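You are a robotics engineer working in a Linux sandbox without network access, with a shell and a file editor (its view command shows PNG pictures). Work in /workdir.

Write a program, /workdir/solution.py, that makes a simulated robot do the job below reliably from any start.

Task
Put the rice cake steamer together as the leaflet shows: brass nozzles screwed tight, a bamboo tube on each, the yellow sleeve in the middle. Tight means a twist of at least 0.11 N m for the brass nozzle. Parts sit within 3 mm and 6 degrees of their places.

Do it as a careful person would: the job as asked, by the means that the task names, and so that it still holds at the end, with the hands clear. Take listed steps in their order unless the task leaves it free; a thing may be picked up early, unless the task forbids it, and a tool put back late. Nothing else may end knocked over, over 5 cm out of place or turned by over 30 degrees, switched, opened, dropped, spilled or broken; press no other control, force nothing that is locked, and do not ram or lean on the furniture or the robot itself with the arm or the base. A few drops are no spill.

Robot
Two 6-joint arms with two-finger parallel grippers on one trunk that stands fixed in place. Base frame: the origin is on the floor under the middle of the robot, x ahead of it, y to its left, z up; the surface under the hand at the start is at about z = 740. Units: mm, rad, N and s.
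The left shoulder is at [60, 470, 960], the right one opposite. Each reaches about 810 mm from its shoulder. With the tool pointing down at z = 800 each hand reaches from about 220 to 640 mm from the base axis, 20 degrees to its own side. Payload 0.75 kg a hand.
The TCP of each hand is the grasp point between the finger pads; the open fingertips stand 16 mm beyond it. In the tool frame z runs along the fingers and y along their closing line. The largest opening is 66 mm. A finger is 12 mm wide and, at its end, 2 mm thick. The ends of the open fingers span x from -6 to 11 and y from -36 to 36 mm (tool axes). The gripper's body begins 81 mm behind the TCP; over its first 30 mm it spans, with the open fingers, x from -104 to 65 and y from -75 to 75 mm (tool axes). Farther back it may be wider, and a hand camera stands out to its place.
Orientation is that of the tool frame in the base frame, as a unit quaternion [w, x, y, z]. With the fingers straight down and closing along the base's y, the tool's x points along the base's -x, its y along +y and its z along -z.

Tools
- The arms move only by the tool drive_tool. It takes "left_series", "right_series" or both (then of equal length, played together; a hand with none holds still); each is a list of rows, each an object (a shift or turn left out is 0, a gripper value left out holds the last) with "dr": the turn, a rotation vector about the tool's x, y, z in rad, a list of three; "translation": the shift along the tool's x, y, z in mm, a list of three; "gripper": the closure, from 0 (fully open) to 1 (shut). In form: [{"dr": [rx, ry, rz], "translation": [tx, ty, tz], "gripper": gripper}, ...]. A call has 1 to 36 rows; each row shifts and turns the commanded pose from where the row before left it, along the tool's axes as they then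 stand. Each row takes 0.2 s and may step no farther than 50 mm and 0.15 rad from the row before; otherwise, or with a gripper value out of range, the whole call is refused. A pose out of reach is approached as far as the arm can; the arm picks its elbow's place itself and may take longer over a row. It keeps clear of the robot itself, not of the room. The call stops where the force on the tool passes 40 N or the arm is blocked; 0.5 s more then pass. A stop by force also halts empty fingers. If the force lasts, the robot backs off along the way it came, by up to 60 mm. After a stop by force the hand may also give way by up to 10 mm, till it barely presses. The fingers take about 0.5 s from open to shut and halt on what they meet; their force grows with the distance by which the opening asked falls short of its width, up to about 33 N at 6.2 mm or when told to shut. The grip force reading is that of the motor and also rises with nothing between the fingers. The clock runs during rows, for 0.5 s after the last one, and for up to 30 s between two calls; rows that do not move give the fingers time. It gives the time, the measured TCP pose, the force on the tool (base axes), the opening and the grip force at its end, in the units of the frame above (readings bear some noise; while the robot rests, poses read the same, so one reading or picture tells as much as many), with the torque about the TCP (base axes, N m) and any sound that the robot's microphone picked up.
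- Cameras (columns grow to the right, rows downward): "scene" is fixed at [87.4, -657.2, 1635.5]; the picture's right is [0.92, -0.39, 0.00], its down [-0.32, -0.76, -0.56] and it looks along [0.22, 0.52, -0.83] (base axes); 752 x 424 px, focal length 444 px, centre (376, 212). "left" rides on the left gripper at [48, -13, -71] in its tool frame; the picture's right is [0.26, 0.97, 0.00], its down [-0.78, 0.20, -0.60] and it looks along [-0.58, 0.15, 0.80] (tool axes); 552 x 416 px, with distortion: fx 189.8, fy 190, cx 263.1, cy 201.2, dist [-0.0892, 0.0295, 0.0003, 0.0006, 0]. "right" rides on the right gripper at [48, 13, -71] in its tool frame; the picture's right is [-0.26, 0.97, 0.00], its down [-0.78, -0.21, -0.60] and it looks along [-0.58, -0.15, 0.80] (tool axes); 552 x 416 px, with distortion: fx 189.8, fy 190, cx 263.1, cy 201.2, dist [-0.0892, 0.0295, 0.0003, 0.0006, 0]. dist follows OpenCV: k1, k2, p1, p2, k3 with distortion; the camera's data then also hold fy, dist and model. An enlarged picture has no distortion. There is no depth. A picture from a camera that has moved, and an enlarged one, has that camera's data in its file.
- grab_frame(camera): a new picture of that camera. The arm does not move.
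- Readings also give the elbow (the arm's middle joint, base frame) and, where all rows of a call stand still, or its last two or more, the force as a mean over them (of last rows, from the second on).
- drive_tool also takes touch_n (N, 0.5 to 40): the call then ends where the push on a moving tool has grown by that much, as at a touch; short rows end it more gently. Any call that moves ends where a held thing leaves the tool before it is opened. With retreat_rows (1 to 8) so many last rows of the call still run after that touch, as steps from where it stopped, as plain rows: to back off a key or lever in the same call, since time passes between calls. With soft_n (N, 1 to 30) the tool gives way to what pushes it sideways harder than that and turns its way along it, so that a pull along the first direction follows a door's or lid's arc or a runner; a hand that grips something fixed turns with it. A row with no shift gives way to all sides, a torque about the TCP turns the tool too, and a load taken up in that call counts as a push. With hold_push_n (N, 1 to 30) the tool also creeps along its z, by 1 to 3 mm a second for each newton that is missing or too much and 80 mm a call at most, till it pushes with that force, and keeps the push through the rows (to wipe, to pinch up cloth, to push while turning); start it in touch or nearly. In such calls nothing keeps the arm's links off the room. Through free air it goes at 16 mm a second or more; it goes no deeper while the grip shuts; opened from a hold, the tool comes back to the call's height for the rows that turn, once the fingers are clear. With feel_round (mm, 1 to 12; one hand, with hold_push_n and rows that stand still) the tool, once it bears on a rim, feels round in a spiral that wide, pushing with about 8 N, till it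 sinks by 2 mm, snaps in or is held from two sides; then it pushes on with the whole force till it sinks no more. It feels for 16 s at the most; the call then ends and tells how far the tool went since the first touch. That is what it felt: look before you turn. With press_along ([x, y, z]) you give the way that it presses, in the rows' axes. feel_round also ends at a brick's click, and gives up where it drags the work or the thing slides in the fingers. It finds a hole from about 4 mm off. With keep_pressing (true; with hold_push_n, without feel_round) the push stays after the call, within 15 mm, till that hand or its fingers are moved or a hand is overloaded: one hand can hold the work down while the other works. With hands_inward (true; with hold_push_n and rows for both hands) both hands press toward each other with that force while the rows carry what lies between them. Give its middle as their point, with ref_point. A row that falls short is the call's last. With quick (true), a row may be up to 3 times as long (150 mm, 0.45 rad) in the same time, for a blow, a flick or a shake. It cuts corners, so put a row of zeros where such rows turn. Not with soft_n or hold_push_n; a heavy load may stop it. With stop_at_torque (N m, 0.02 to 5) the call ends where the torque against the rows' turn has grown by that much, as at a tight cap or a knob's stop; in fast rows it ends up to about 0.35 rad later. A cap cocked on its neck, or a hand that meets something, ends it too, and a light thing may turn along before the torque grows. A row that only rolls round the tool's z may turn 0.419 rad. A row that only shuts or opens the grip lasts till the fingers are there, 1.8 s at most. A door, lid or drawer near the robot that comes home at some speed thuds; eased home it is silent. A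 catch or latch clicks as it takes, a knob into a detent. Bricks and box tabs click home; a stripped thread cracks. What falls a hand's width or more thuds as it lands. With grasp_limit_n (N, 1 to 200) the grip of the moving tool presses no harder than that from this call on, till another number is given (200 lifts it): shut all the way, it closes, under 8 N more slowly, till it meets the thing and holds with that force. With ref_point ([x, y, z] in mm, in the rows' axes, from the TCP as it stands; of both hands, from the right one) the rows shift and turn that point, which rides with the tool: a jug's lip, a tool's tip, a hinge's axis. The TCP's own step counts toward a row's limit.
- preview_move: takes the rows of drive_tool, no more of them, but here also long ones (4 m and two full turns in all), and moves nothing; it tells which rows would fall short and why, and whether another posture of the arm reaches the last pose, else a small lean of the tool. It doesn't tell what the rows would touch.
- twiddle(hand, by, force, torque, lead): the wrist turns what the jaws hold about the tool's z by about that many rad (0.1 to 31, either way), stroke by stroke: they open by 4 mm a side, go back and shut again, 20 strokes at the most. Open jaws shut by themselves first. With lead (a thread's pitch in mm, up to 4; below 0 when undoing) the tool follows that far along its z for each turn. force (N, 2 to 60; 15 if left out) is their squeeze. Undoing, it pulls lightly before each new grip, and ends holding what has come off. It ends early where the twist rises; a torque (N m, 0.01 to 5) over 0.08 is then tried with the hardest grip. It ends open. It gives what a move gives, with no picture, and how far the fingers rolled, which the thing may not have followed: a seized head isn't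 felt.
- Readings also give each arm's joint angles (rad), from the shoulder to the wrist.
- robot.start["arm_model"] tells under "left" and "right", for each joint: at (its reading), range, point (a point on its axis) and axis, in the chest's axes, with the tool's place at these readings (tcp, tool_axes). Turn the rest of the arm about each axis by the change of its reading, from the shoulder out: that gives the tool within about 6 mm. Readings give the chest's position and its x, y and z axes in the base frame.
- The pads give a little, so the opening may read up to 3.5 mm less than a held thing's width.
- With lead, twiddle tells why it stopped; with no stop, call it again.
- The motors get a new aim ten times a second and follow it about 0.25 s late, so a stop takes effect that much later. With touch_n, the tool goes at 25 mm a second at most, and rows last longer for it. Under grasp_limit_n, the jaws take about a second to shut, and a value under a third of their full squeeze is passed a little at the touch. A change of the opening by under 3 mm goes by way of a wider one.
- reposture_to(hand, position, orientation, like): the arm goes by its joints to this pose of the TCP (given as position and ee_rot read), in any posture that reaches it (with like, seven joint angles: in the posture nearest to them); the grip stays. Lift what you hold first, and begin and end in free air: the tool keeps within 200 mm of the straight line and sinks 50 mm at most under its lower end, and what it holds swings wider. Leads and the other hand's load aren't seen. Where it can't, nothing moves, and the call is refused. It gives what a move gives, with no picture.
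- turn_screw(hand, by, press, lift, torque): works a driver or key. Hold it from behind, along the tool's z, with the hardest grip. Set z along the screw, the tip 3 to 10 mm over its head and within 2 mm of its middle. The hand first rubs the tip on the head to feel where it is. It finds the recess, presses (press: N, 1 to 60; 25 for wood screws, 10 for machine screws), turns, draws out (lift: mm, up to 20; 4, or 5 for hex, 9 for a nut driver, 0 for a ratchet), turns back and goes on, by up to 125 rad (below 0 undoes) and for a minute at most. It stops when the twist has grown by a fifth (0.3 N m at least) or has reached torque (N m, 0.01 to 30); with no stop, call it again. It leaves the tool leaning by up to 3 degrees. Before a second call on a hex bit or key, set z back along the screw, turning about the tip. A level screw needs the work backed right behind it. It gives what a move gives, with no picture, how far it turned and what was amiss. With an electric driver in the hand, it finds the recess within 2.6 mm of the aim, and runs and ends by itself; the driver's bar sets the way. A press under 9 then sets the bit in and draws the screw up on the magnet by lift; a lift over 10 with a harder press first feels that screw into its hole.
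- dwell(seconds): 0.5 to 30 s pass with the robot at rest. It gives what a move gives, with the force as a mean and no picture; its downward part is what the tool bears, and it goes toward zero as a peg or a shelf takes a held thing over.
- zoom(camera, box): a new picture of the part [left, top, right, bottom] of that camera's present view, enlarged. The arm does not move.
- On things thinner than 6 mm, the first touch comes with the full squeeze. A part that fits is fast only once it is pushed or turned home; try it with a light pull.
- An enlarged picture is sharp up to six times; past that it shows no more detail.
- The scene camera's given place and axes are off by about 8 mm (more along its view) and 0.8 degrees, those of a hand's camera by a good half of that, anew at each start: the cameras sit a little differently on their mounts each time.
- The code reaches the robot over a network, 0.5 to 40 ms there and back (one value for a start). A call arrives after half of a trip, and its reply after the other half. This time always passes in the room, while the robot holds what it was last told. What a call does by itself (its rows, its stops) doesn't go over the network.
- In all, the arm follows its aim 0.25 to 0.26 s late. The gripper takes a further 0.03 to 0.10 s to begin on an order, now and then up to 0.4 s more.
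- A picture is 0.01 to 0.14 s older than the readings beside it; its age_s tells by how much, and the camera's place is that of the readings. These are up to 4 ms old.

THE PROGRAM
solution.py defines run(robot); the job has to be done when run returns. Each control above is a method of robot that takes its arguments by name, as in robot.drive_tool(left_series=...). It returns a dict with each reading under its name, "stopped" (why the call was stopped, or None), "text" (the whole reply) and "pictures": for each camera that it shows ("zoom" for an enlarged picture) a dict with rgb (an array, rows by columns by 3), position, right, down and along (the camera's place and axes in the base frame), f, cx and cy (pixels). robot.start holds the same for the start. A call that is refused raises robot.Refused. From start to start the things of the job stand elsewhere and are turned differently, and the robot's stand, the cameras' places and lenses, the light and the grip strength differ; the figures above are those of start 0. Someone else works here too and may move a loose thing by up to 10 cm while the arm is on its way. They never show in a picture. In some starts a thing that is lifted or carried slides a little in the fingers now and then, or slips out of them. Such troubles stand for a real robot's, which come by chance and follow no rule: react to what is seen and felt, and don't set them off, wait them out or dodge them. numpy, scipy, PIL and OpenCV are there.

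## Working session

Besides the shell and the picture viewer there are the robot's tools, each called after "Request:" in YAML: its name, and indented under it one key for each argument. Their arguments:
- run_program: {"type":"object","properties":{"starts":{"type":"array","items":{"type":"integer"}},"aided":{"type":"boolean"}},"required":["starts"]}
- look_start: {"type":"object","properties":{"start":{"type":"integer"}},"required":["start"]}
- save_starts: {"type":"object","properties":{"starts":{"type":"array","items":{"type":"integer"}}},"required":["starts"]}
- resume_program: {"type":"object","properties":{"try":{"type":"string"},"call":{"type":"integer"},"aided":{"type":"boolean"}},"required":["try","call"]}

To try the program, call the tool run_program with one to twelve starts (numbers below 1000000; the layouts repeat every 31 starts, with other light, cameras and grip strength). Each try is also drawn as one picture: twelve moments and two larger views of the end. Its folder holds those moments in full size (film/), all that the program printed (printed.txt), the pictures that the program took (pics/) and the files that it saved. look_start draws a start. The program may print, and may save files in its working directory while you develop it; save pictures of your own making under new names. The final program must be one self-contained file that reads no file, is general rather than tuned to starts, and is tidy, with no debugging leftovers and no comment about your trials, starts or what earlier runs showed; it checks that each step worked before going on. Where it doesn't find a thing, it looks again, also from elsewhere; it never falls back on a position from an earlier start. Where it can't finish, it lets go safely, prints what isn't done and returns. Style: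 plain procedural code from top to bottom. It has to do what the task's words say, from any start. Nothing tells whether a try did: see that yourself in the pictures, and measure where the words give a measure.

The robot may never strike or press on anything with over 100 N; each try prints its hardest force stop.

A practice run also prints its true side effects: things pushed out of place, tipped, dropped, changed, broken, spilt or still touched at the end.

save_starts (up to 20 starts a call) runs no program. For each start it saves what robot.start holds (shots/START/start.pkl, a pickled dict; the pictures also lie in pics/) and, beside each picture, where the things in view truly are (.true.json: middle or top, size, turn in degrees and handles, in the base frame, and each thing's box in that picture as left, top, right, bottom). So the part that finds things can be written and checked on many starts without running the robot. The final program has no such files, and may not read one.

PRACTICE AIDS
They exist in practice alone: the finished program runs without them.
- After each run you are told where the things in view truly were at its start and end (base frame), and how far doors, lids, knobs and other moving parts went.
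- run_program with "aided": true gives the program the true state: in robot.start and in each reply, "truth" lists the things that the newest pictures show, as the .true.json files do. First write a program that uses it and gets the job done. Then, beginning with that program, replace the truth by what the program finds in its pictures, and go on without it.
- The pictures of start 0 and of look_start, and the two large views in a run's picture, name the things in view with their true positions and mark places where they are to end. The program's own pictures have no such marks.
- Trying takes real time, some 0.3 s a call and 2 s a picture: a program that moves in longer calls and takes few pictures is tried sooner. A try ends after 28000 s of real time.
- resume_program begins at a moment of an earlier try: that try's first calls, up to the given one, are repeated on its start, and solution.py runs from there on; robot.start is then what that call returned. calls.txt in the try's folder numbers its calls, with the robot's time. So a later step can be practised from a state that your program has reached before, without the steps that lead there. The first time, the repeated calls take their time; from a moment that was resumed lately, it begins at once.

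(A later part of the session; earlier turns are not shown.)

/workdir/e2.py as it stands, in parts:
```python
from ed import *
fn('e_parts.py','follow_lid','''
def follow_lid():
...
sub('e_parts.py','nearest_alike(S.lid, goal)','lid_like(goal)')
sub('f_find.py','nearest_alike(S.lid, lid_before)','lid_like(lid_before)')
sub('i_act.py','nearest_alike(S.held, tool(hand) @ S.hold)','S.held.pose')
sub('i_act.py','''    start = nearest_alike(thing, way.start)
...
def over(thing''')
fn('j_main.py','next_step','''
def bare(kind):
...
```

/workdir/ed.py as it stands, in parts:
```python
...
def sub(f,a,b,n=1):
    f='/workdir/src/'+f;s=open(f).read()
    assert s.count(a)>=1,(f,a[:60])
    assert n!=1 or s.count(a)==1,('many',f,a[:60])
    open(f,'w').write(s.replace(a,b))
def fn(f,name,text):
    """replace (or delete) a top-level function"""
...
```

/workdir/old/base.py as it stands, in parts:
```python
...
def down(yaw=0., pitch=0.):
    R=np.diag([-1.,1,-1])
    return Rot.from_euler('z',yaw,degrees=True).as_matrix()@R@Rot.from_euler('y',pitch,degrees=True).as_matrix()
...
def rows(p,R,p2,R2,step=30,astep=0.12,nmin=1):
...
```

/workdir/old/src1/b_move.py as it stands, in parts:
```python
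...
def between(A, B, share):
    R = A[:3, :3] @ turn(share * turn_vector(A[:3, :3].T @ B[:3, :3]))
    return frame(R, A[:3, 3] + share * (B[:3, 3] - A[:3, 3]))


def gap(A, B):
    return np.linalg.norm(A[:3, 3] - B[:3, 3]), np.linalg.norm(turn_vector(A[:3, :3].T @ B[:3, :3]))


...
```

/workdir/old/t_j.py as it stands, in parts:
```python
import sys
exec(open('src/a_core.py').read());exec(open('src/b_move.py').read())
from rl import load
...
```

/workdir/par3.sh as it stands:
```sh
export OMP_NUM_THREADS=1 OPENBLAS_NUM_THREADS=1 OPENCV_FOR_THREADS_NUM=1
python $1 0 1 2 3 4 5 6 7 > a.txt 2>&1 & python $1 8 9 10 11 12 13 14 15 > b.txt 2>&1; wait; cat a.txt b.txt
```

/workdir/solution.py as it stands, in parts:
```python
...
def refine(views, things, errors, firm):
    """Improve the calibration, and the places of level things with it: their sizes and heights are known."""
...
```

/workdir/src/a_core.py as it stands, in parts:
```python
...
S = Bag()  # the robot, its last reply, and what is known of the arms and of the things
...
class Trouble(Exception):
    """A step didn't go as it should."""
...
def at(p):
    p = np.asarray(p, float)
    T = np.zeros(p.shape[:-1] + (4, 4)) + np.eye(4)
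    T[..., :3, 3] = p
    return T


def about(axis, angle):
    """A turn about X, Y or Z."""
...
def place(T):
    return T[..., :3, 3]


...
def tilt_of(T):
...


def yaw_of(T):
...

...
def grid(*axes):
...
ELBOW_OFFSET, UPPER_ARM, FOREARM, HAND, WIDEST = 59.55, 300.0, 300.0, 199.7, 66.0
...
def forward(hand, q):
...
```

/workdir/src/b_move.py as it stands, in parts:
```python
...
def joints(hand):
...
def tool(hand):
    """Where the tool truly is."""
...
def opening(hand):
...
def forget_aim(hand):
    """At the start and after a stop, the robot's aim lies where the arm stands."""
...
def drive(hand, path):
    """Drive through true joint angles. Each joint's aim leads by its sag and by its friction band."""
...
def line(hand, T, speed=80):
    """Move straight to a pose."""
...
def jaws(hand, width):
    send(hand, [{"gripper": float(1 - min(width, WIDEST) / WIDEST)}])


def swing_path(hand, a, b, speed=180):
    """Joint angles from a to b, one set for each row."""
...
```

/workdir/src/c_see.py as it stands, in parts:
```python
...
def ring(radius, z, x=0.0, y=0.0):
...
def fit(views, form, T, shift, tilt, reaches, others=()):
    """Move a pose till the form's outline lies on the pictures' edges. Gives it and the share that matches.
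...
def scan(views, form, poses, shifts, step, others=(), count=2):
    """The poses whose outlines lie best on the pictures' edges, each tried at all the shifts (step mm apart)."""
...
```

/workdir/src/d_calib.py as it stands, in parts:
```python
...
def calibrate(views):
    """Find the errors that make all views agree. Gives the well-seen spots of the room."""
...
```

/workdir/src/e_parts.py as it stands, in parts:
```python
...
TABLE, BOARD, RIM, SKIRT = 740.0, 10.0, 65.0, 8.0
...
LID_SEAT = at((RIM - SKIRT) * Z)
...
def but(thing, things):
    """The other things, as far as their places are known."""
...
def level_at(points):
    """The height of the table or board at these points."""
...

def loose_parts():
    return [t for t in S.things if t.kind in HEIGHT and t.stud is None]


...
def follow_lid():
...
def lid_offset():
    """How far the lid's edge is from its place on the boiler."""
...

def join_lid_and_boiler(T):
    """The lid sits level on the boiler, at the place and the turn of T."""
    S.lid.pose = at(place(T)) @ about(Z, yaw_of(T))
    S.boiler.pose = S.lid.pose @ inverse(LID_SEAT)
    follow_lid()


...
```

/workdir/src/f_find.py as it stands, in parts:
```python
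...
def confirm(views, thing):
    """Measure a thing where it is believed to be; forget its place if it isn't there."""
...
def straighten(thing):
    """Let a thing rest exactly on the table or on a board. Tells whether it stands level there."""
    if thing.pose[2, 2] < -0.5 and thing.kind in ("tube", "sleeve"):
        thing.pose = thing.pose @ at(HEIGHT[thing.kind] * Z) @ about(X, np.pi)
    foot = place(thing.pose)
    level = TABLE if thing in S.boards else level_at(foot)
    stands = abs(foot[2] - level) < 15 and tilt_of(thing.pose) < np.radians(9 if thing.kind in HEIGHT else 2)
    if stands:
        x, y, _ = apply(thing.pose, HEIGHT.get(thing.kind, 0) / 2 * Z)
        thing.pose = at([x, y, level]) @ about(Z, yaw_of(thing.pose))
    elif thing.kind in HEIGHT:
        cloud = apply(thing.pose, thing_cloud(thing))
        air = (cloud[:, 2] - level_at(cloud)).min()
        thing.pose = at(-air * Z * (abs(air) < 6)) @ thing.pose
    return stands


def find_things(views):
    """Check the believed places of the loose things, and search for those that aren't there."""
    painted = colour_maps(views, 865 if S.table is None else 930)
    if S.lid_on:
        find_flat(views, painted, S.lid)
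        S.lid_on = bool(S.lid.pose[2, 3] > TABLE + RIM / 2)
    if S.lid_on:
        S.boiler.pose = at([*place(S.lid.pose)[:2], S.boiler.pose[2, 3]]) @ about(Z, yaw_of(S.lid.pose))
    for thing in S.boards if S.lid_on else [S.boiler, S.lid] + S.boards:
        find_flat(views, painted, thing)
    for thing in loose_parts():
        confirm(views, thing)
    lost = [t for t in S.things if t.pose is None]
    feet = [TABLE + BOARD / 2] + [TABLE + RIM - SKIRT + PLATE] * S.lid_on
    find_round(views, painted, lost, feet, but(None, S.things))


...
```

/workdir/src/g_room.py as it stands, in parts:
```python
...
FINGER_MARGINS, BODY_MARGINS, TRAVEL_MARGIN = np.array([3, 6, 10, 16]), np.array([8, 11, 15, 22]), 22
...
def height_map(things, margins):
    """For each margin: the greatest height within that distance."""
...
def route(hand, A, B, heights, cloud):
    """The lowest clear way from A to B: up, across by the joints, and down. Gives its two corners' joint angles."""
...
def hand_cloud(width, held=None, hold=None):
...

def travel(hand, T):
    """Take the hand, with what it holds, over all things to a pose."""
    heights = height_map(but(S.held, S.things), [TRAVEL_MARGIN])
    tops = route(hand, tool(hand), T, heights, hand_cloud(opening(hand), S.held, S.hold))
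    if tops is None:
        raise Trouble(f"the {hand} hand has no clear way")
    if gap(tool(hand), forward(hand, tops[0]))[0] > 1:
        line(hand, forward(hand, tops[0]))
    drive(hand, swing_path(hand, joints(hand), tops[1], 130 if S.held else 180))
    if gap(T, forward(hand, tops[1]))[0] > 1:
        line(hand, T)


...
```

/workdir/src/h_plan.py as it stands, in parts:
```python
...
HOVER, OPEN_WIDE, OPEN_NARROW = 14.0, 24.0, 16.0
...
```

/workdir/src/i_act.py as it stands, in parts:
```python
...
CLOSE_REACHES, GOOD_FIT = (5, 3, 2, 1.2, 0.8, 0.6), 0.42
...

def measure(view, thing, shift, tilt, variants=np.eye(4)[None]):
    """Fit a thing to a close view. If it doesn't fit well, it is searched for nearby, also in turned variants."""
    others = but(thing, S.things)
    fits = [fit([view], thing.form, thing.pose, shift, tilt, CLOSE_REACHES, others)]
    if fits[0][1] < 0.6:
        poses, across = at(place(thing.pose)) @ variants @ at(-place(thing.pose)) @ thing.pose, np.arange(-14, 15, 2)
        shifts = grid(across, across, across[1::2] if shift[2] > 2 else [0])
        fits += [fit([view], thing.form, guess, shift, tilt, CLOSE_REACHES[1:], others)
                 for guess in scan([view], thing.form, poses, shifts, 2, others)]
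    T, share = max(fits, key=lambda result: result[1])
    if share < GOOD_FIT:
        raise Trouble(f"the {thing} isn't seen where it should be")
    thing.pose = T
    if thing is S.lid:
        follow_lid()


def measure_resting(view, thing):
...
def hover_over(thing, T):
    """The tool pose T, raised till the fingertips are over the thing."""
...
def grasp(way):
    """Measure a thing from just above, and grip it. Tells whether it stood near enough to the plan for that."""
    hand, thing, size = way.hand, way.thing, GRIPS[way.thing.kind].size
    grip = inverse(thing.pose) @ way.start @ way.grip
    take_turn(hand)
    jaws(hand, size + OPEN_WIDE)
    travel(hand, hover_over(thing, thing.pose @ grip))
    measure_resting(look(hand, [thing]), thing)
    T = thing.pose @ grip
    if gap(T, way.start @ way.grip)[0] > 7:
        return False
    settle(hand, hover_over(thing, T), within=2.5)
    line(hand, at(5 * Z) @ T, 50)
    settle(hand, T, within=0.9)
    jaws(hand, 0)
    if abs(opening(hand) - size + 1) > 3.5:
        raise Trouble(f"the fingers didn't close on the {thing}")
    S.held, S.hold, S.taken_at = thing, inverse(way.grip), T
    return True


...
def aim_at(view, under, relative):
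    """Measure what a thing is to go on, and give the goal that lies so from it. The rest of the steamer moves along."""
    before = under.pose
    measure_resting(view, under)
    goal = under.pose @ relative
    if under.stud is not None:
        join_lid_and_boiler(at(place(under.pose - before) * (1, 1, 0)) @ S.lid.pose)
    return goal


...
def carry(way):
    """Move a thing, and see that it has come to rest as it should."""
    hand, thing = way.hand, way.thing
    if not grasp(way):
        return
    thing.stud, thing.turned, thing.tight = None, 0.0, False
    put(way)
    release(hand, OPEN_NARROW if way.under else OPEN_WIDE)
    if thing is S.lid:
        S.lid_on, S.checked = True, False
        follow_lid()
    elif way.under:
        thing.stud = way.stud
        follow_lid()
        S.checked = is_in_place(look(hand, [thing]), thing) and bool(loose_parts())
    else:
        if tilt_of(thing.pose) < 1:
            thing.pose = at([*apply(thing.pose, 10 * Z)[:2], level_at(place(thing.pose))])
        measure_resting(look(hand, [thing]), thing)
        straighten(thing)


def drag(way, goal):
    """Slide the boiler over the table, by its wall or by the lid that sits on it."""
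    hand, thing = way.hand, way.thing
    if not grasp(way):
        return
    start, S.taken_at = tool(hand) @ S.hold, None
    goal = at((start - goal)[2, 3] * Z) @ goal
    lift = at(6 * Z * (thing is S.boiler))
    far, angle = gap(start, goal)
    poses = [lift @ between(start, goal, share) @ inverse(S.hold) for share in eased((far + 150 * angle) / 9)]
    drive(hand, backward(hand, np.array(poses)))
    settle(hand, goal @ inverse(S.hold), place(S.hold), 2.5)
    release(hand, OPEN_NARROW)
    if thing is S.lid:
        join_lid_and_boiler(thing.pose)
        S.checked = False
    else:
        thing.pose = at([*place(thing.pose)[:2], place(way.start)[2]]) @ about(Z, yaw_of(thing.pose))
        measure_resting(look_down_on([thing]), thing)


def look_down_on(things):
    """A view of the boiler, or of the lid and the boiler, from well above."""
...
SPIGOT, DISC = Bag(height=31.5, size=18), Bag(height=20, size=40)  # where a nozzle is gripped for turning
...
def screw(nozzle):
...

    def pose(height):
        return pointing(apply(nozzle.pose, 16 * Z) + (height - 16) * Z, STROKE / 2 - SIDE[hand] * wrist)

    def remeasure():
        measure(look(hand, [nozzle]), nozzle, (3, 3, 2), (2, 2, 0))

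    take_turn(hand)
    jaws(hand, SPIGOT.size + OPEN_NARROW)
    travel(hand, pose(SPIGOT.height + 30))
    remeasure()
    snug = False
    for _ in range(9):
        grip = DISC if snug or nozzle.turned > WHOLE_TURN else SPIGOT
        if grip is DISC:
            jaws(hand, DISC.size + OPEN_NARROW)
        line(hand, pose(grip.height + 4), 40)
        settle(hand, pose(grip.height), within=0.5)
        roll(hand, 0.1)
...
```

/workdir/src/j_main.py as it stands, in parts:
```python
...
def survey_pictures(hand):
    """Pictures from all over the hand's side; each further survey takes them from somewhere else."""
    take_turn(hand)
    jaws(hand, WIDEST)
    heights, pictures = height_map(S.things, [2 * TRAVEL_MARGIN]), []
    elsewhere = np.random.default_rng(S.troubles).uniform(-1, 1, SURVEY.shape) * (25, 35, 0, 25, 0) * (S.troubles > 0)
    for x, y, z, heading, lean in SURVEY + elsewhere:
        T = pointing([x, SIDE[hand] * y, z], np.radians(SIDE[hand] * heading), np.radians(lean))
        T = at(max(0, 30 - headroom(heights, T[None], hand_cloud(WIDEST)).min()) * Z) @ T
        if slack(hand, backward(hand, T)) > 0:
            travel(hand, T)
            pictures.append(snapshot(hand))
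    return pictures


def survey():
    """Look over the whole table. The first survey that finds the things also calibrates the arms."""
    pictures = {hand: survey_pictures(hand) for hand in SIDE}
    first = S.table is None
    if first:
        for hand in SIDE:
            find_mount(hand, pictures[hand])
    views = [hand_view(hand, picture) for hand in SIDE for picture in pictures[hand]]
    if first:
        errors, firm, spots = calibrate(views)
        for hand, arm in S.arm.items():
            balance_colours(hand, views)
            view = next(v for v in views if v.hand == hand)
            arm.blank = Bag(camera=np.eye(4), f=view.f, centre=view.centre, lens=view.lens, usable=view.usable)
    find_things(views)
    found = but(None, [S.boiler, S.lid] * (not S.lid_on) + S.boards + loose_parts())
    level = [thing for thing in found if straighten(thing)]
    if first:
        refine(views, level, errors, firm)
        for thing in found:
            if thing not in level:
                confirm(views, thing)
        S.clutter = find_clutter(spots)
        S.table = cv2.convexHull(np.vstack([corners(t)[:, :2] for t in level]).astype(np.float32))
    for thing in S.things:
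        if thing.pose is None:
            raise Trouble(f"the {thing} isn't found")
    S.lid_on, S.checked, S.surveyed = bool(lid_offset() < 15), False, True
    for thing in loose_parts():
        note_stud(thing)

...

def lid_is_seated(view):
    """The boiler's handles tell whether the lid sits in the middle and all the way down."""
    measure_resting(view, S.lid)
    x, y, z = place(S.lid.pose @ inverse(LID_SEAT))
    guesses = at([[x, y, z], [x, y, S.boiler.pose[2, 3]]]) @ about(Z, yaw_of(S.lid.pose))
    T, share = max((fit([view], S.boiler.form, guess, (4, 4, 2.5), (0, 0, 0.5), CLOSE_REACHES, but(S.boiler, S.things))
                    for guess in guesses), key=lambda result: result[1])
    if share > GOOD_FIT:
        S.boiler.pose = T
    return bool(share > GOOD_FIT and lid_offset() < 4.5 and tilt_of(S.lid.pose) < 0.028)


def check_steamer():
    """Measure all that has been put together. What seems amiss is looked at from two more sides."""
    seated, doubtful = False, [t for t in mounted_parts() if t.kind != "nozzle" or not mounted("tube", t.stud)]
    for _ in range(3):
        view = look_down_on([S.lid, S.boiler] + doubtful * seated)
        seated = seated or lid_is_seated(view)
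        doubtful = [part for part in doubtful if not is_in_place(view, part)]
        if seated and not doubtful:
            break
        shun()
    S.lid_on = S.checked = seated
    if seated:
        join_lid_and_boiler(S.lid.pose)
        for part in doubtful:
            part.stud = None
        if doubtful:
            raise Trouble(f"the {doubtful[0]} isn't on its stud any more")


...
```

View /workdir/m.png

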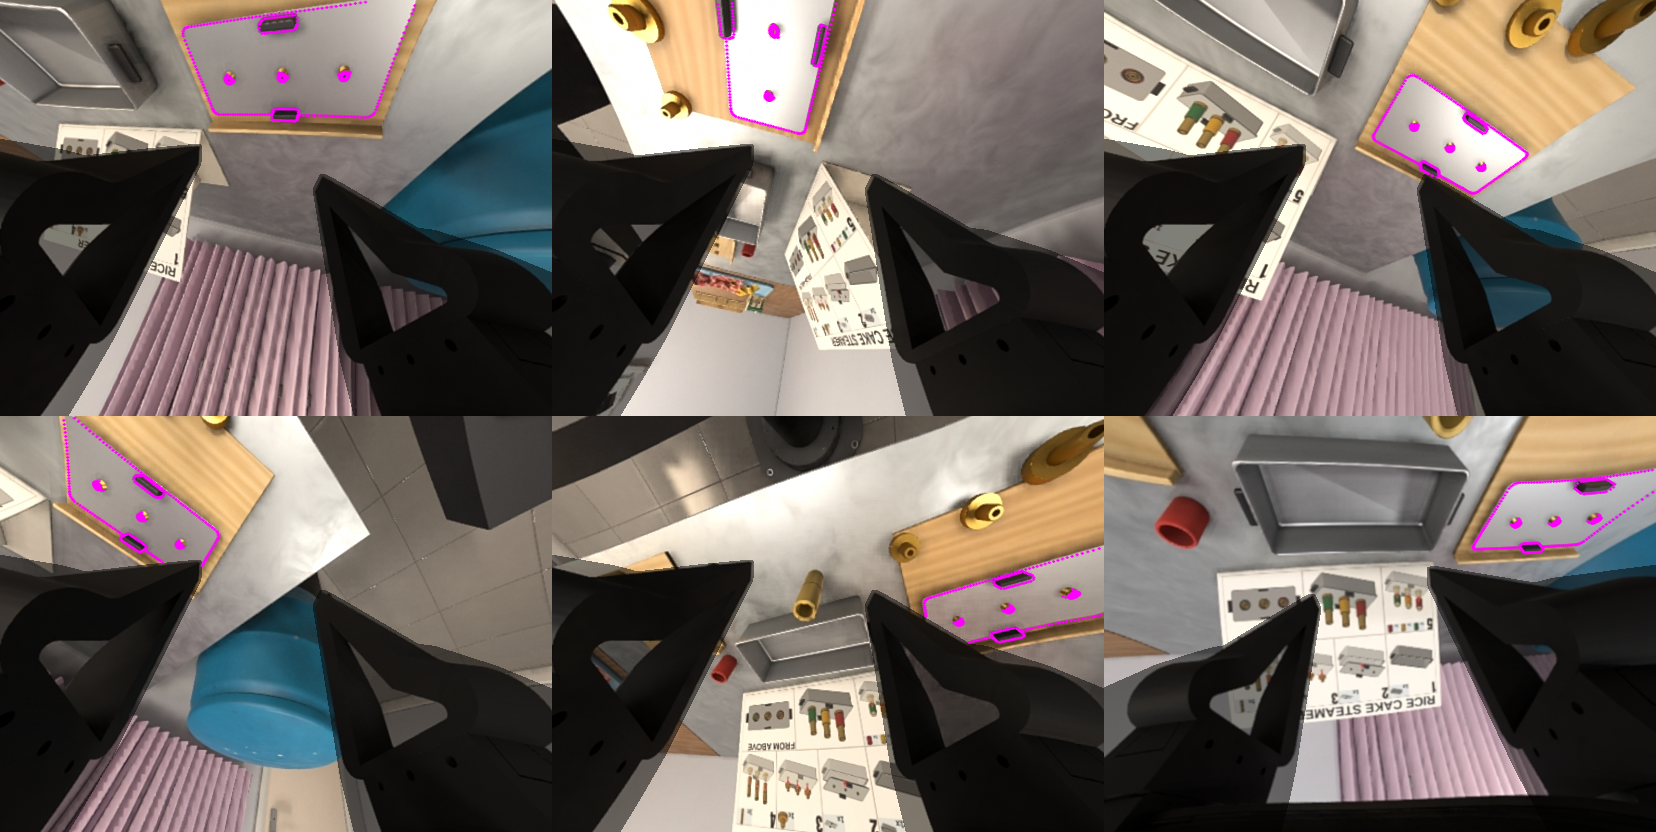

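```bash
cd /workdir && cat > e3.py <<'E'
from ed import *
# survey
sub('j_main.py','errors, firm, spots = calibrate(views)','spots = calibrate(views)')
sub('j_main.py','''        refine(views, level, errors, firm)
        for thing in found:
            if thing not in level:
                confirm(views, thing)
''','')
# jaws
fn('b_move.py','send','''def command(hand, rows, **options):
    """Tells whether the rows ran to their end."""
    S.reply = S.robot.drive_tool(**{hand + "_series": rows}, **options)
    if S.reply["stopped"] or "out of reach" in S.reply["text"]:
        forget_aim(hand)
        return False
    return True


def send(hand, rows):
    for k in range(0, len(rows), 36):
        if not command(hand, rows[k:k + 36]):
            raise Trouble(f"the {hand} arm " + ("was stopped" if S.reply["stopped"] else "fell short"))
''')
sub('b_move.py','def command(hand, rows, **options):','def command(hand, rows):')
sub('b_move.py','''_series": rows}, **options)''','''_series": rows})''')
sub('b_move.py','''    send(hand, [{"gripper"''','''    command(hand, [{"gripper"''')
fn('g_room.py','travel','''def travel(hand, T, width=0):
    """Take the hand, with what it holds, over all things to a pose. Once it is clear, it may take a new width."""
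    heights = height_map(but(S.held, S.things), [TRAVEL_MARGIN])
    tops = route(hand, tool(hand), T, heights, hand_cloud(max(opening(hand), width), S.held, S.hold))
    if tops is None:
        raise Trouble(f"the {hand} hand has no clear way")
    if gap(tool(hand), forward(hand, tops[0]))[0] > 1:
        line(hand, forward(hand, tops[0]))
    if width and abs(opening(hand) - width) > 1:
        jaws(hand, width)
    drive(hand, swing_path(hand, joints(hand), tops[1], 130 if S.held else 180))
    if gap(T, forward(hand, tops[1]))[0] > 1:
        line(hand, T)
''')
sub('i_act.py','''    jaws(hand, size + OPEN_WIDE)
    travel(hand, hover_over(thing, thing.pose @ grip))
''','''    travel(hand, hover_over(thing, thing.pose @ grip), size + OPEN_WIDE)
''')
sub('i_act.py','''    jaws(hand, WIDEST)
    travel(hand, T)
''','''    travel(hand, T, WIDEST)
''')
sub('i_act.py','''    jaws(hand, SPIGOT.size + OPEN_NARROW)
    travel(hand, pose(SPIGOT.height + 30))
''','''    travel(hand, pose(SPIGOT.height + 30), SPIGOT.size + OPEN_NARROW)
''')
sub('j_main.py','''    jaws(hand, WIDEST)
    heights, pictures''','''    heights, pictures''')
sub('j_main.py','''            travel(hand, T)
            pictures''','''            travel(hand, T, WIDEST)
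            pictures''')
# level at a board's edge
sub('f_find.py','''    level = TABLE if thing in S.boards else level_at(foot)
''','''    levels = [TABLE] if thing in S.boards else level_at(foot + ring(8, 0)[:, :3])
    level = min(levels, key=lambda z: abs(z - foot[2]))
''')
fn('i_act.py','measure','''def measure(view, thing, shift, tilt, variants=np.eye(4)[None]):
    """Fit a thing to a close view. If it doesn't fit well, it is searched for nearby, also in turned variants."""
    others = but(thing, S.things)
    T, share = fit([view], thing.form, thing.pose, shift, tilt, CLOSE_REACHES, others)
    if share < 0.6:
        poses, across = at(place(thing.pose)) @ variants @ at(-place(thing.pose)) @ thing.pose, np.arange(-14, 15, 2)
        for heights in ([0], (-10, -5, 5, 10)):
            for guess in scan([view], thing.form, poses, grid(across, across, heights), 2, others):
                other, better = fit([view], thing.form, guess, shift, tilt, CLOSE_REACHES[1:], others)
                T, share = (other, better) if better > share + 0.04 else (T, share)
    if share < GOOD_FIT:
        raise Trouble(f"the {thing} isn't seen where it should be")
    thing.pose = T
    if thing is S.lid:
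        follow_lid()
''')
sub('i_act.py','''    measure_resting(view, under)
    goal = under.pose @ relative
''','''    measure_resting(view, under)
    if under is S.boiler and gap(before, under.pose)[0] < 3:
        under.pose = between(before, under.pose, 0.5)  # the held lid hides most of the boiler
    goal = under.pose @ relative
''')
# nominal heights
fn('e_parts.py','join_lid_and_boiler','''def join_lid_and_boiler(T):
    """The boiler stands at the place and the turn of T, and the lid sits on it."""
    S.boiler.pose = on_the_table(T)
    S.lid.pose = S.boiler.pose @ LID_SEAT
    follow_lid()
''')
sub('e_parts.py','''def loose_parts():''','''def on_the_table(T):
    return at([*place(T)[:2], TABLE]) @ about(Z, yaw_of(T))


def loose_parts():''')
sub('f_find.py','''        S.boiler.pose = at([*place(S.lid.pose)[:2], S.boiler.pose[2, 3]]) @ about(Z, yaw_of(S.lid.pose))''','''        S.boiler.pose = on_the_table(S.lid.pose)''')
sub('i_act.py','''        thing.pose = at([*place(thing.pose)[:2], place(way.start)[2]]) @ about(Z, yaw_of(thing.pose))
''','''        thing.pose = on_the_table(thing.pose)
''')
sub('i_act.py','''        S.lid_on, S.checked = True, False
        follow_lid()
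''','''        S.lid_on, S.checked = True, False
''')
fn('j_main.py','lid_is_seated','''def lid_is_seated(view):
    """The boiler's handles tell whether the lid sits in the middle and all the way down."""
    measure_resting(view, S.lid)
    guess, others = on_the_table(S.lid.pose), but(S.boiler, S.things)
    T, share = max((fit([view], HANDLES, guess @ at(aside * Y), (4, 4, 0.7), (0, 0, 0.5), CLOSE_REACHES, others)
                    for aside in (0, -7, 7)), key=lambda result: result[1])
    if share < GOOD_FIT or crossing_edges(view, HANDLES, guess, others) < 5:
        return False
    S.boiler.pose = on_the_table(T)
    return bool(lid_offset() < 4.2 and tilt_of(S.lid.pose) < 0.028)
''')
sub('j_main.py','''    for _ in range(3):
        view = look_down_on([S.lid, S.boiler] + doubtful * seated)
''','''    join_lid_and_boiler(S.lid.pose)
    handles = Bag(kind="handles", form=HANDLES, pose=S.boiler.pose)
    for _ in range(3):
        view = look_down_on([S.lid] + (doubtful if seated else [handles]))
''')
E
python e3.py; grep -n "def outline" -A8 src/c_see.py | head -12
```

```text
100:def outline(form, eye):
101-    """Points and tangents of the edges that an eye sees; all in the form's frame."""
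102-    parts = list(form.lines)
103-    for x, y, radius, foot, top in form.rods:
104-        e = eye[:2] - [x, y]
105-        if length(e) > radius + 1:
106-            for sign in (1, -1):
107-                a = np.arctan2(e[1], e[0]) + sign * np.arccos(radius / length(e))
108-                p = [x + radius * np.cos(a), y + radius * np.sin(a)]
```

```bash
cd /workdir && ls && wc -l src/*.py && cat src/a_core.py src/b_move.py
```

```text
a.txt
b.txt
build.sh
cal
col.pkl
dev.py
dims.py
e1.py
e2.py
e3.py
ed.py
exp.py
jba.py
lid13.pkl
m.png
m0.png
m1.png
mont.py
off.py
old
par.sh
par2.sh
par3.sh
pics
rl.py
runs
shots
solution.py
src
start0
sv0.pkl
sv1.pkl
sv11.pkl
sv14.pkl
sv15.pkl
sv2.pkl
sv4.pkl
sv5.pkl
sv6.pkl
sv7.pkl
sv8.pkl
sv9.pkl
t_black.py
t_cache.py
t_cal.py
t_calls.py
t_ck.py
t_close.py
t_col.py
t_d.py
t_dim2.py
t_dim3.py
t_find.py
t_foot.py
t_j.py
t_lay.py
t_lg.py
t_lidchk.py
t_lidhist.py
t_lv.py
t_n.py
t_plan.py
t_probe.py
t_resurvey.py
t_seat.py
t_tab.py
t_true.py
t_true2.py
t_true3.py
t_true4.py
t_txt.py
t_views.py
t_x.py
tr.sh
w0.pkl
w1.pkl
w11.pkl
w14.pkl
w15.pkl
w2.pkl
w4.pkl
w5.pkl
w6.pkl
w7.pkl
w8.pkl
w9.pkl
x_probe.py
x_twist.py
xlib.py
  137 src/a_core.py
  135 src/b_move.py
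  210 src/c_see.py
  173 src/d_calib.py
  143 src/e_parts.py
  323 src/f_find.py
  125 src/g_room.py
  309 src/h_plan.py
  300 src/i_act.py
  236 src/j_main.py
 2091 total
"""Puts the rice cake steamer together: lid, three screwed nozzles, three tubes, three sleeves.

The hand cameras first calibrate the arms and find the parts. Every part is measured again just
before it is gripped, while it is held, and after it is let go. Lengths are in mm, angles in rad.
"""
from functools import lru_cache
from types import SimpleNamespace as Bag

import cv2
import numpy as np
from scipy.spatial.transform import Rotation

S = Bag()  # the robot, its last reply, and what is known of the arms and of the things
X, Y, Z = np.eye(3)


class Trouble(Exception):
    """A step didn't go as it should."""


# ---------------------------------------------------------------- poses, as 4 x 4 matrices or arrays of them

def unit(v):
    return v / np.linalg.norm(v, axis=-1, keepdims=True)


def length(v):
    return np.linalg.norm(v, axis=-1)


def at(p):
    p = np.asarray(p, float)
    T = np.zeros(p.shape[:-1] + (4, 4)) + np.eye(4)
    T[..., :3, 3] = p
    return T


def about(axis, angle):
    """A turn about X, Y or Z."""
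    k = int(np.argmax(axis))
    i, j = (k + 1) % 3, (k + 2) % 3
    T = np.zeros(np.shape(angle) + (4, 4)) + np.eye(4)
    T[..., i, i] = T[..., j, j] = np.cos(angle)
    T[..., j, i], T[..., i, j] = np.sin(angle), -np.sin(angle)
    return T


def frame(R, p):
    T = at(p)
    T[..., :3, :3] = R
    return T


def turn(vector):
    return cv2.Rodrigues(np.asarray(vector, float))[0]


def turn_vector(R):
    return Rotation.from_matrix(R).as_rotvec()


def place(T):
    return T[..., :3, 3]


def apply(T, points):
    return points @ np.swapaxes(T[..., :3, :3], -1, -2) + (place(T) if T.ndim == 2 else place(T)[..., None, :])


def inverse(T):
    return np.linalg.inv(T)


def between(A, B, share):
    R = A[:3, :3] @ turn(share * turn_vector(A[:3, :3].T @ B[:3, :3]))
    return frame(R, place(A) + share * (place(B) - place(A)))


def gap(A, B):
    """The distance and the angle between two poses."""
    return length(place(A) - place(B)), length(turn_vector(A[:3, :3].T @ B[:3, :3]))


def tilt_of(T):
    return np.arccos(np.clip(T[..., 2, 2], -1, 1))


def yaw_of(T):
    return np.arctan2(T[..., 1, 0], T[..., 0, 0])


def pointing(p, heading=0.0, lean=0.0):
    """A tool pose with the fingers down, leaning toward the heading; the camera looks that way too."""
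    return at(p) @ about(Z, heading) @ about(Y, np.pi - np.asarray(lean))


def grid(*axes):
    return np.stack(np.meshgrid(*axes, indexing="ij"), -1).reshape(-1, len(axes)).astype(float)


# ---------------------------------------------------------------- the arms

SIDE = {"left": 1, "right": -1}
ELBOW_OFFSET, UPPER_ARM, FOREARM, HAND, WIDEST = 59.55, 300.0, 300.0, 199.7, 66.0
JOINT_LOW = np.array([-2.2, -1.5, 0.42, -2.7, 0.22, -2.95])
JOINT_HIGH = np.array([2.2, 1.17, 2.7, 2.7, 2.1, 2.95])


def shoulder(hand):
    return np.array([60.0, SIDE[hand] * 470.0, 960.0]) + S.arm[hand].shift


def forward(hand, q):
    s, q = -SIDE[hand], np.moveaxis(q, -1, 0)
    elbow = at(shoulder(hand)) @ about(Z, s * q[0]) @ about(Y, q[1]) @ at([ELBOW_OFFSET, 0, UPPER_ARM])
    wrist = elbow @ about(Y, q[2]) @ at(FOREARM * Z)
    return wrist @ about(Z, s * q[3]) @ about(Y, q[4]) @ about(Z, s * q[5]) @ at(HAND * Z)


def backward(hand, T):
    """The joint angles of tool poses; NaN where the arm is too short."""
    s, w = -SIDE[hand], place(T) - HAND * T[..., :3, 2] - shoulder(hand)
    upper, span = np.hypot(ELBOW_OFFSET, UPPER_ARM), length(w)
    span = np.where((span > 100) & (span < upper + FOREARM), span, np.nan)
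    waist, slope = np.arctan2(w[..., 1], w[..., 0]), np.arctan2(length(w[..., :2]), w[..., 2])
    first = slope - np.arccos((upper**2 + span**2 - FOREARM**2) / (2 * upper * span))
    first -= np.arctan2(ELBOW_OFFSET, UPPER_ARM)
    second = slope + np.arccos((FOREARM**2 + span**2 - upper**2) / (2 * FOREARM * span))
    M = about(Y, -second) @ about(Z, -waist) @ T
    return np.stack([s * waist, first, second - first, s * np.arctan2(M[..., 1, 2], M[..., 0, 2]),
                     tilt_of(M), s * np.arctan2(M[..., 2, 1], -M[..., 2, 0])], -1)


def slack(hand, q):
    """How far true joint angles are from the nearest limit; below 0 if out of reach."""
    q = q - S.arm[hand].offsets
    return np.nan_to_num(np.minimum(q - JOINT_LOW, JOINT_HIGH - q).min(-1), nan=-1)


# ---------------------------------------------------------------- moving the soft arms

JOINT_BAND = np.array([0.0013, 0.0105, 0.0033, 0.003, 0.0015, 0.0015])  # half of the friction's dead band
JOINT_STILL = np.array([0.0005, 0.0007, 0.001, 0.004, 0.004, 0.006])


def read_pose(hand):
    w, x, y, z = S.reply[hand + "_ee_rot"]
    return frame(Rotation.from_quat([x, y, z, w]).as_matrix(), S.reply[hand + "_position"])


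def finer(hand, angles, reckoned):
    """The motors' angles, refined by a tool pose that the robot has reckoned from them."""
    fine = backward(hand, at(S.arm[hand].shift) @ reckoned)
    return fine if np.abs(fine - angles).max() < 0.03 else angles


def motors(hand):
    return finer(hand, np.array(S.reply[hand + "_joint angles"])[[0, 1, 3, 4, 5, 6]], read_pose(hand))


def joints(hand):
    return motors(hand) + S.arm[hand].offsets


def tool(hand):
    """Where the tool truly is."""
    return forward(hand, joints(hand))


def opening(hand):
    return S.reply[hand + "_opening"]


def forget_aim(hand):
    """At the start and after a stop, the robot's aim lies where the arm stands."""
    arm = S.arm[hand]
    arm.aim, arm.sag, arm.way = motors(hand), np.zeros(6), np.zeros(6)


def command(hand, rows):
    """Tells whether the rows ran to their end."""
    S.reply = S.robot.drive_tool(**{hand + "_series": rows})
    if S.reply["stopped"] or "out of reach" in S.reply["text"]:
        forget_aim(hand)
        return False
    return True


def send(hand, rows):
    for k in range(0, len(rows), 36):
        if not command(hand, rows[k:k + 36]):
            raise Trouble(f"the {hand} arm " + ("was stopped" if S.reply["stopped"] else "fell short"))


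def drive(hand, path):
    """Drive through true joint angles. Each joint's aim leads by its sag and by its friction band."""
    arm = S.arm[hand]
    if np.isnan(path).any() or slack(hand, path).min() < min(-0.06, slack(hand, joints(hand)) - 0.02):
        raise Trouble(f"a pose is out of the {hand} arm's reach")
    last = turned = motors(hand)
    aim, way, lead, rows = arm.aim, arm.way, arm.aim - last, []
    for q in path - arm.offsets:
        moving = np.abs(q - last) > JOINT_STILL
        flips = moving & (np.sign(q - last) != way)
        way = np.where(moving, np.sign(q - last), way)
        lead = np.where(flips, arm.sag + way * JOINT_BAND, lead)
        turned, last = np.where(flips, last, turned), np.where(moving, q, last)
        A, B = forward(hand, aim), forward(hand, last + lead)
        far, angle = gap(A, B)
        n = int(max(far / 48, angle / 0.145)) + 1
        for k in range(n):
            step = inverse(between(A, B, k / n)) @ between(A, B, (k + 1) / n)
            rows.append({"translation": place(step).tolist(), "dr": turn_vector(step[:3, :3]).tolist()})
        aim = last + lead
    send(hand, rows + [{}])
    q = motors(hand)
    if np.abs(aim - q).max() > 0.25:
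        forget_aim(hand)
        raise Trouble(f"the {hand} arm didn't get where it was sent")
    arm.sag = np.where((q - turned) * way > 0.003, aim - q - way * JOINT_BAND, arm.sag)
    arm.aim, arm.way = aim, way


def step_to(hand, T):
    drive(hand, backward(hand, T[None]))


def eased(rows):
    """Shares of a way, one for each row, that begin and end gently."""
    n = max(1, int(np.ceil(rows)))
    steps = np.ones(n) if n < 3 else np.r_[0.3, 0.7, np.ones(n - 2), 0.7, 0.3]
    return np.cumsum(steps) / steps.sum()


def line(hand, T, speed=80):
    """Move straight to a pose."""
    A = tool(hand)
    far, angle = gap(A, T)
    drive(hand, backward(hand, np.array([between(A, T, s) for s in eased(max(far, 300 * angle) / (0.2 * speed))])))


def rise(hand, height, speed=80):
    line(hand, at(height * Z) @ tool(hand), speed)


def settle(hand, T, point=np.zeros(3), within=0.6, axes=(1, 1, 1)):
    """Correct what the soft joints leave over, till a point of the tool's frame is where T has it along these axes."""
    for _ in range(6):
        A = tool(hand)
        miss, askew = (apply(T, point) - apply(A, point)) * axes, all(axes) and gap(A, T)[1] > 0.015
        if length(miss * [1, 1, 0.5]) < within and not askew:
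            return
        step_to(hand, T if askew else at(0.9 * miss) @ A)


def roll(hand, angle, push=0.0):
    """Turn the last joint alone, and follow along the tool's z."""
    arm, n = S.arm[hand], int(abs(angle) / 0.41) + 1
    send(hand, [{"dr": [0, 0, float(angle / n)], "translation": [0, 0, float(push / n)]}] * n + [{}])
    arm.aim = backward(hand, forward(hand, arm.aim) @ at(push * Z) @ about(Z, angle))
    arm.way[5] = np.sign(-SIDE[hand] * angle) or arm.way[5]


def jaws(hand, width):
    command(hand, [{"gripper": float(1 - min(width, WIDEST) / WIDEST)}])


def swing_path(hand, a, b, speed=180):
    """Joint angles from a to b, one set for each row."""
    tips = place(forward(hand, a + np.linspace(0, 1, 7)[:, None] * (b - a)))
    rows = max(length(np.diff(tips, axis=0)).sum() / (0.2 * speed), np.abs(b - a).max() / (0.2 * speed / 270))
    return a + eased(rows)[:, None] * (b - a)
```

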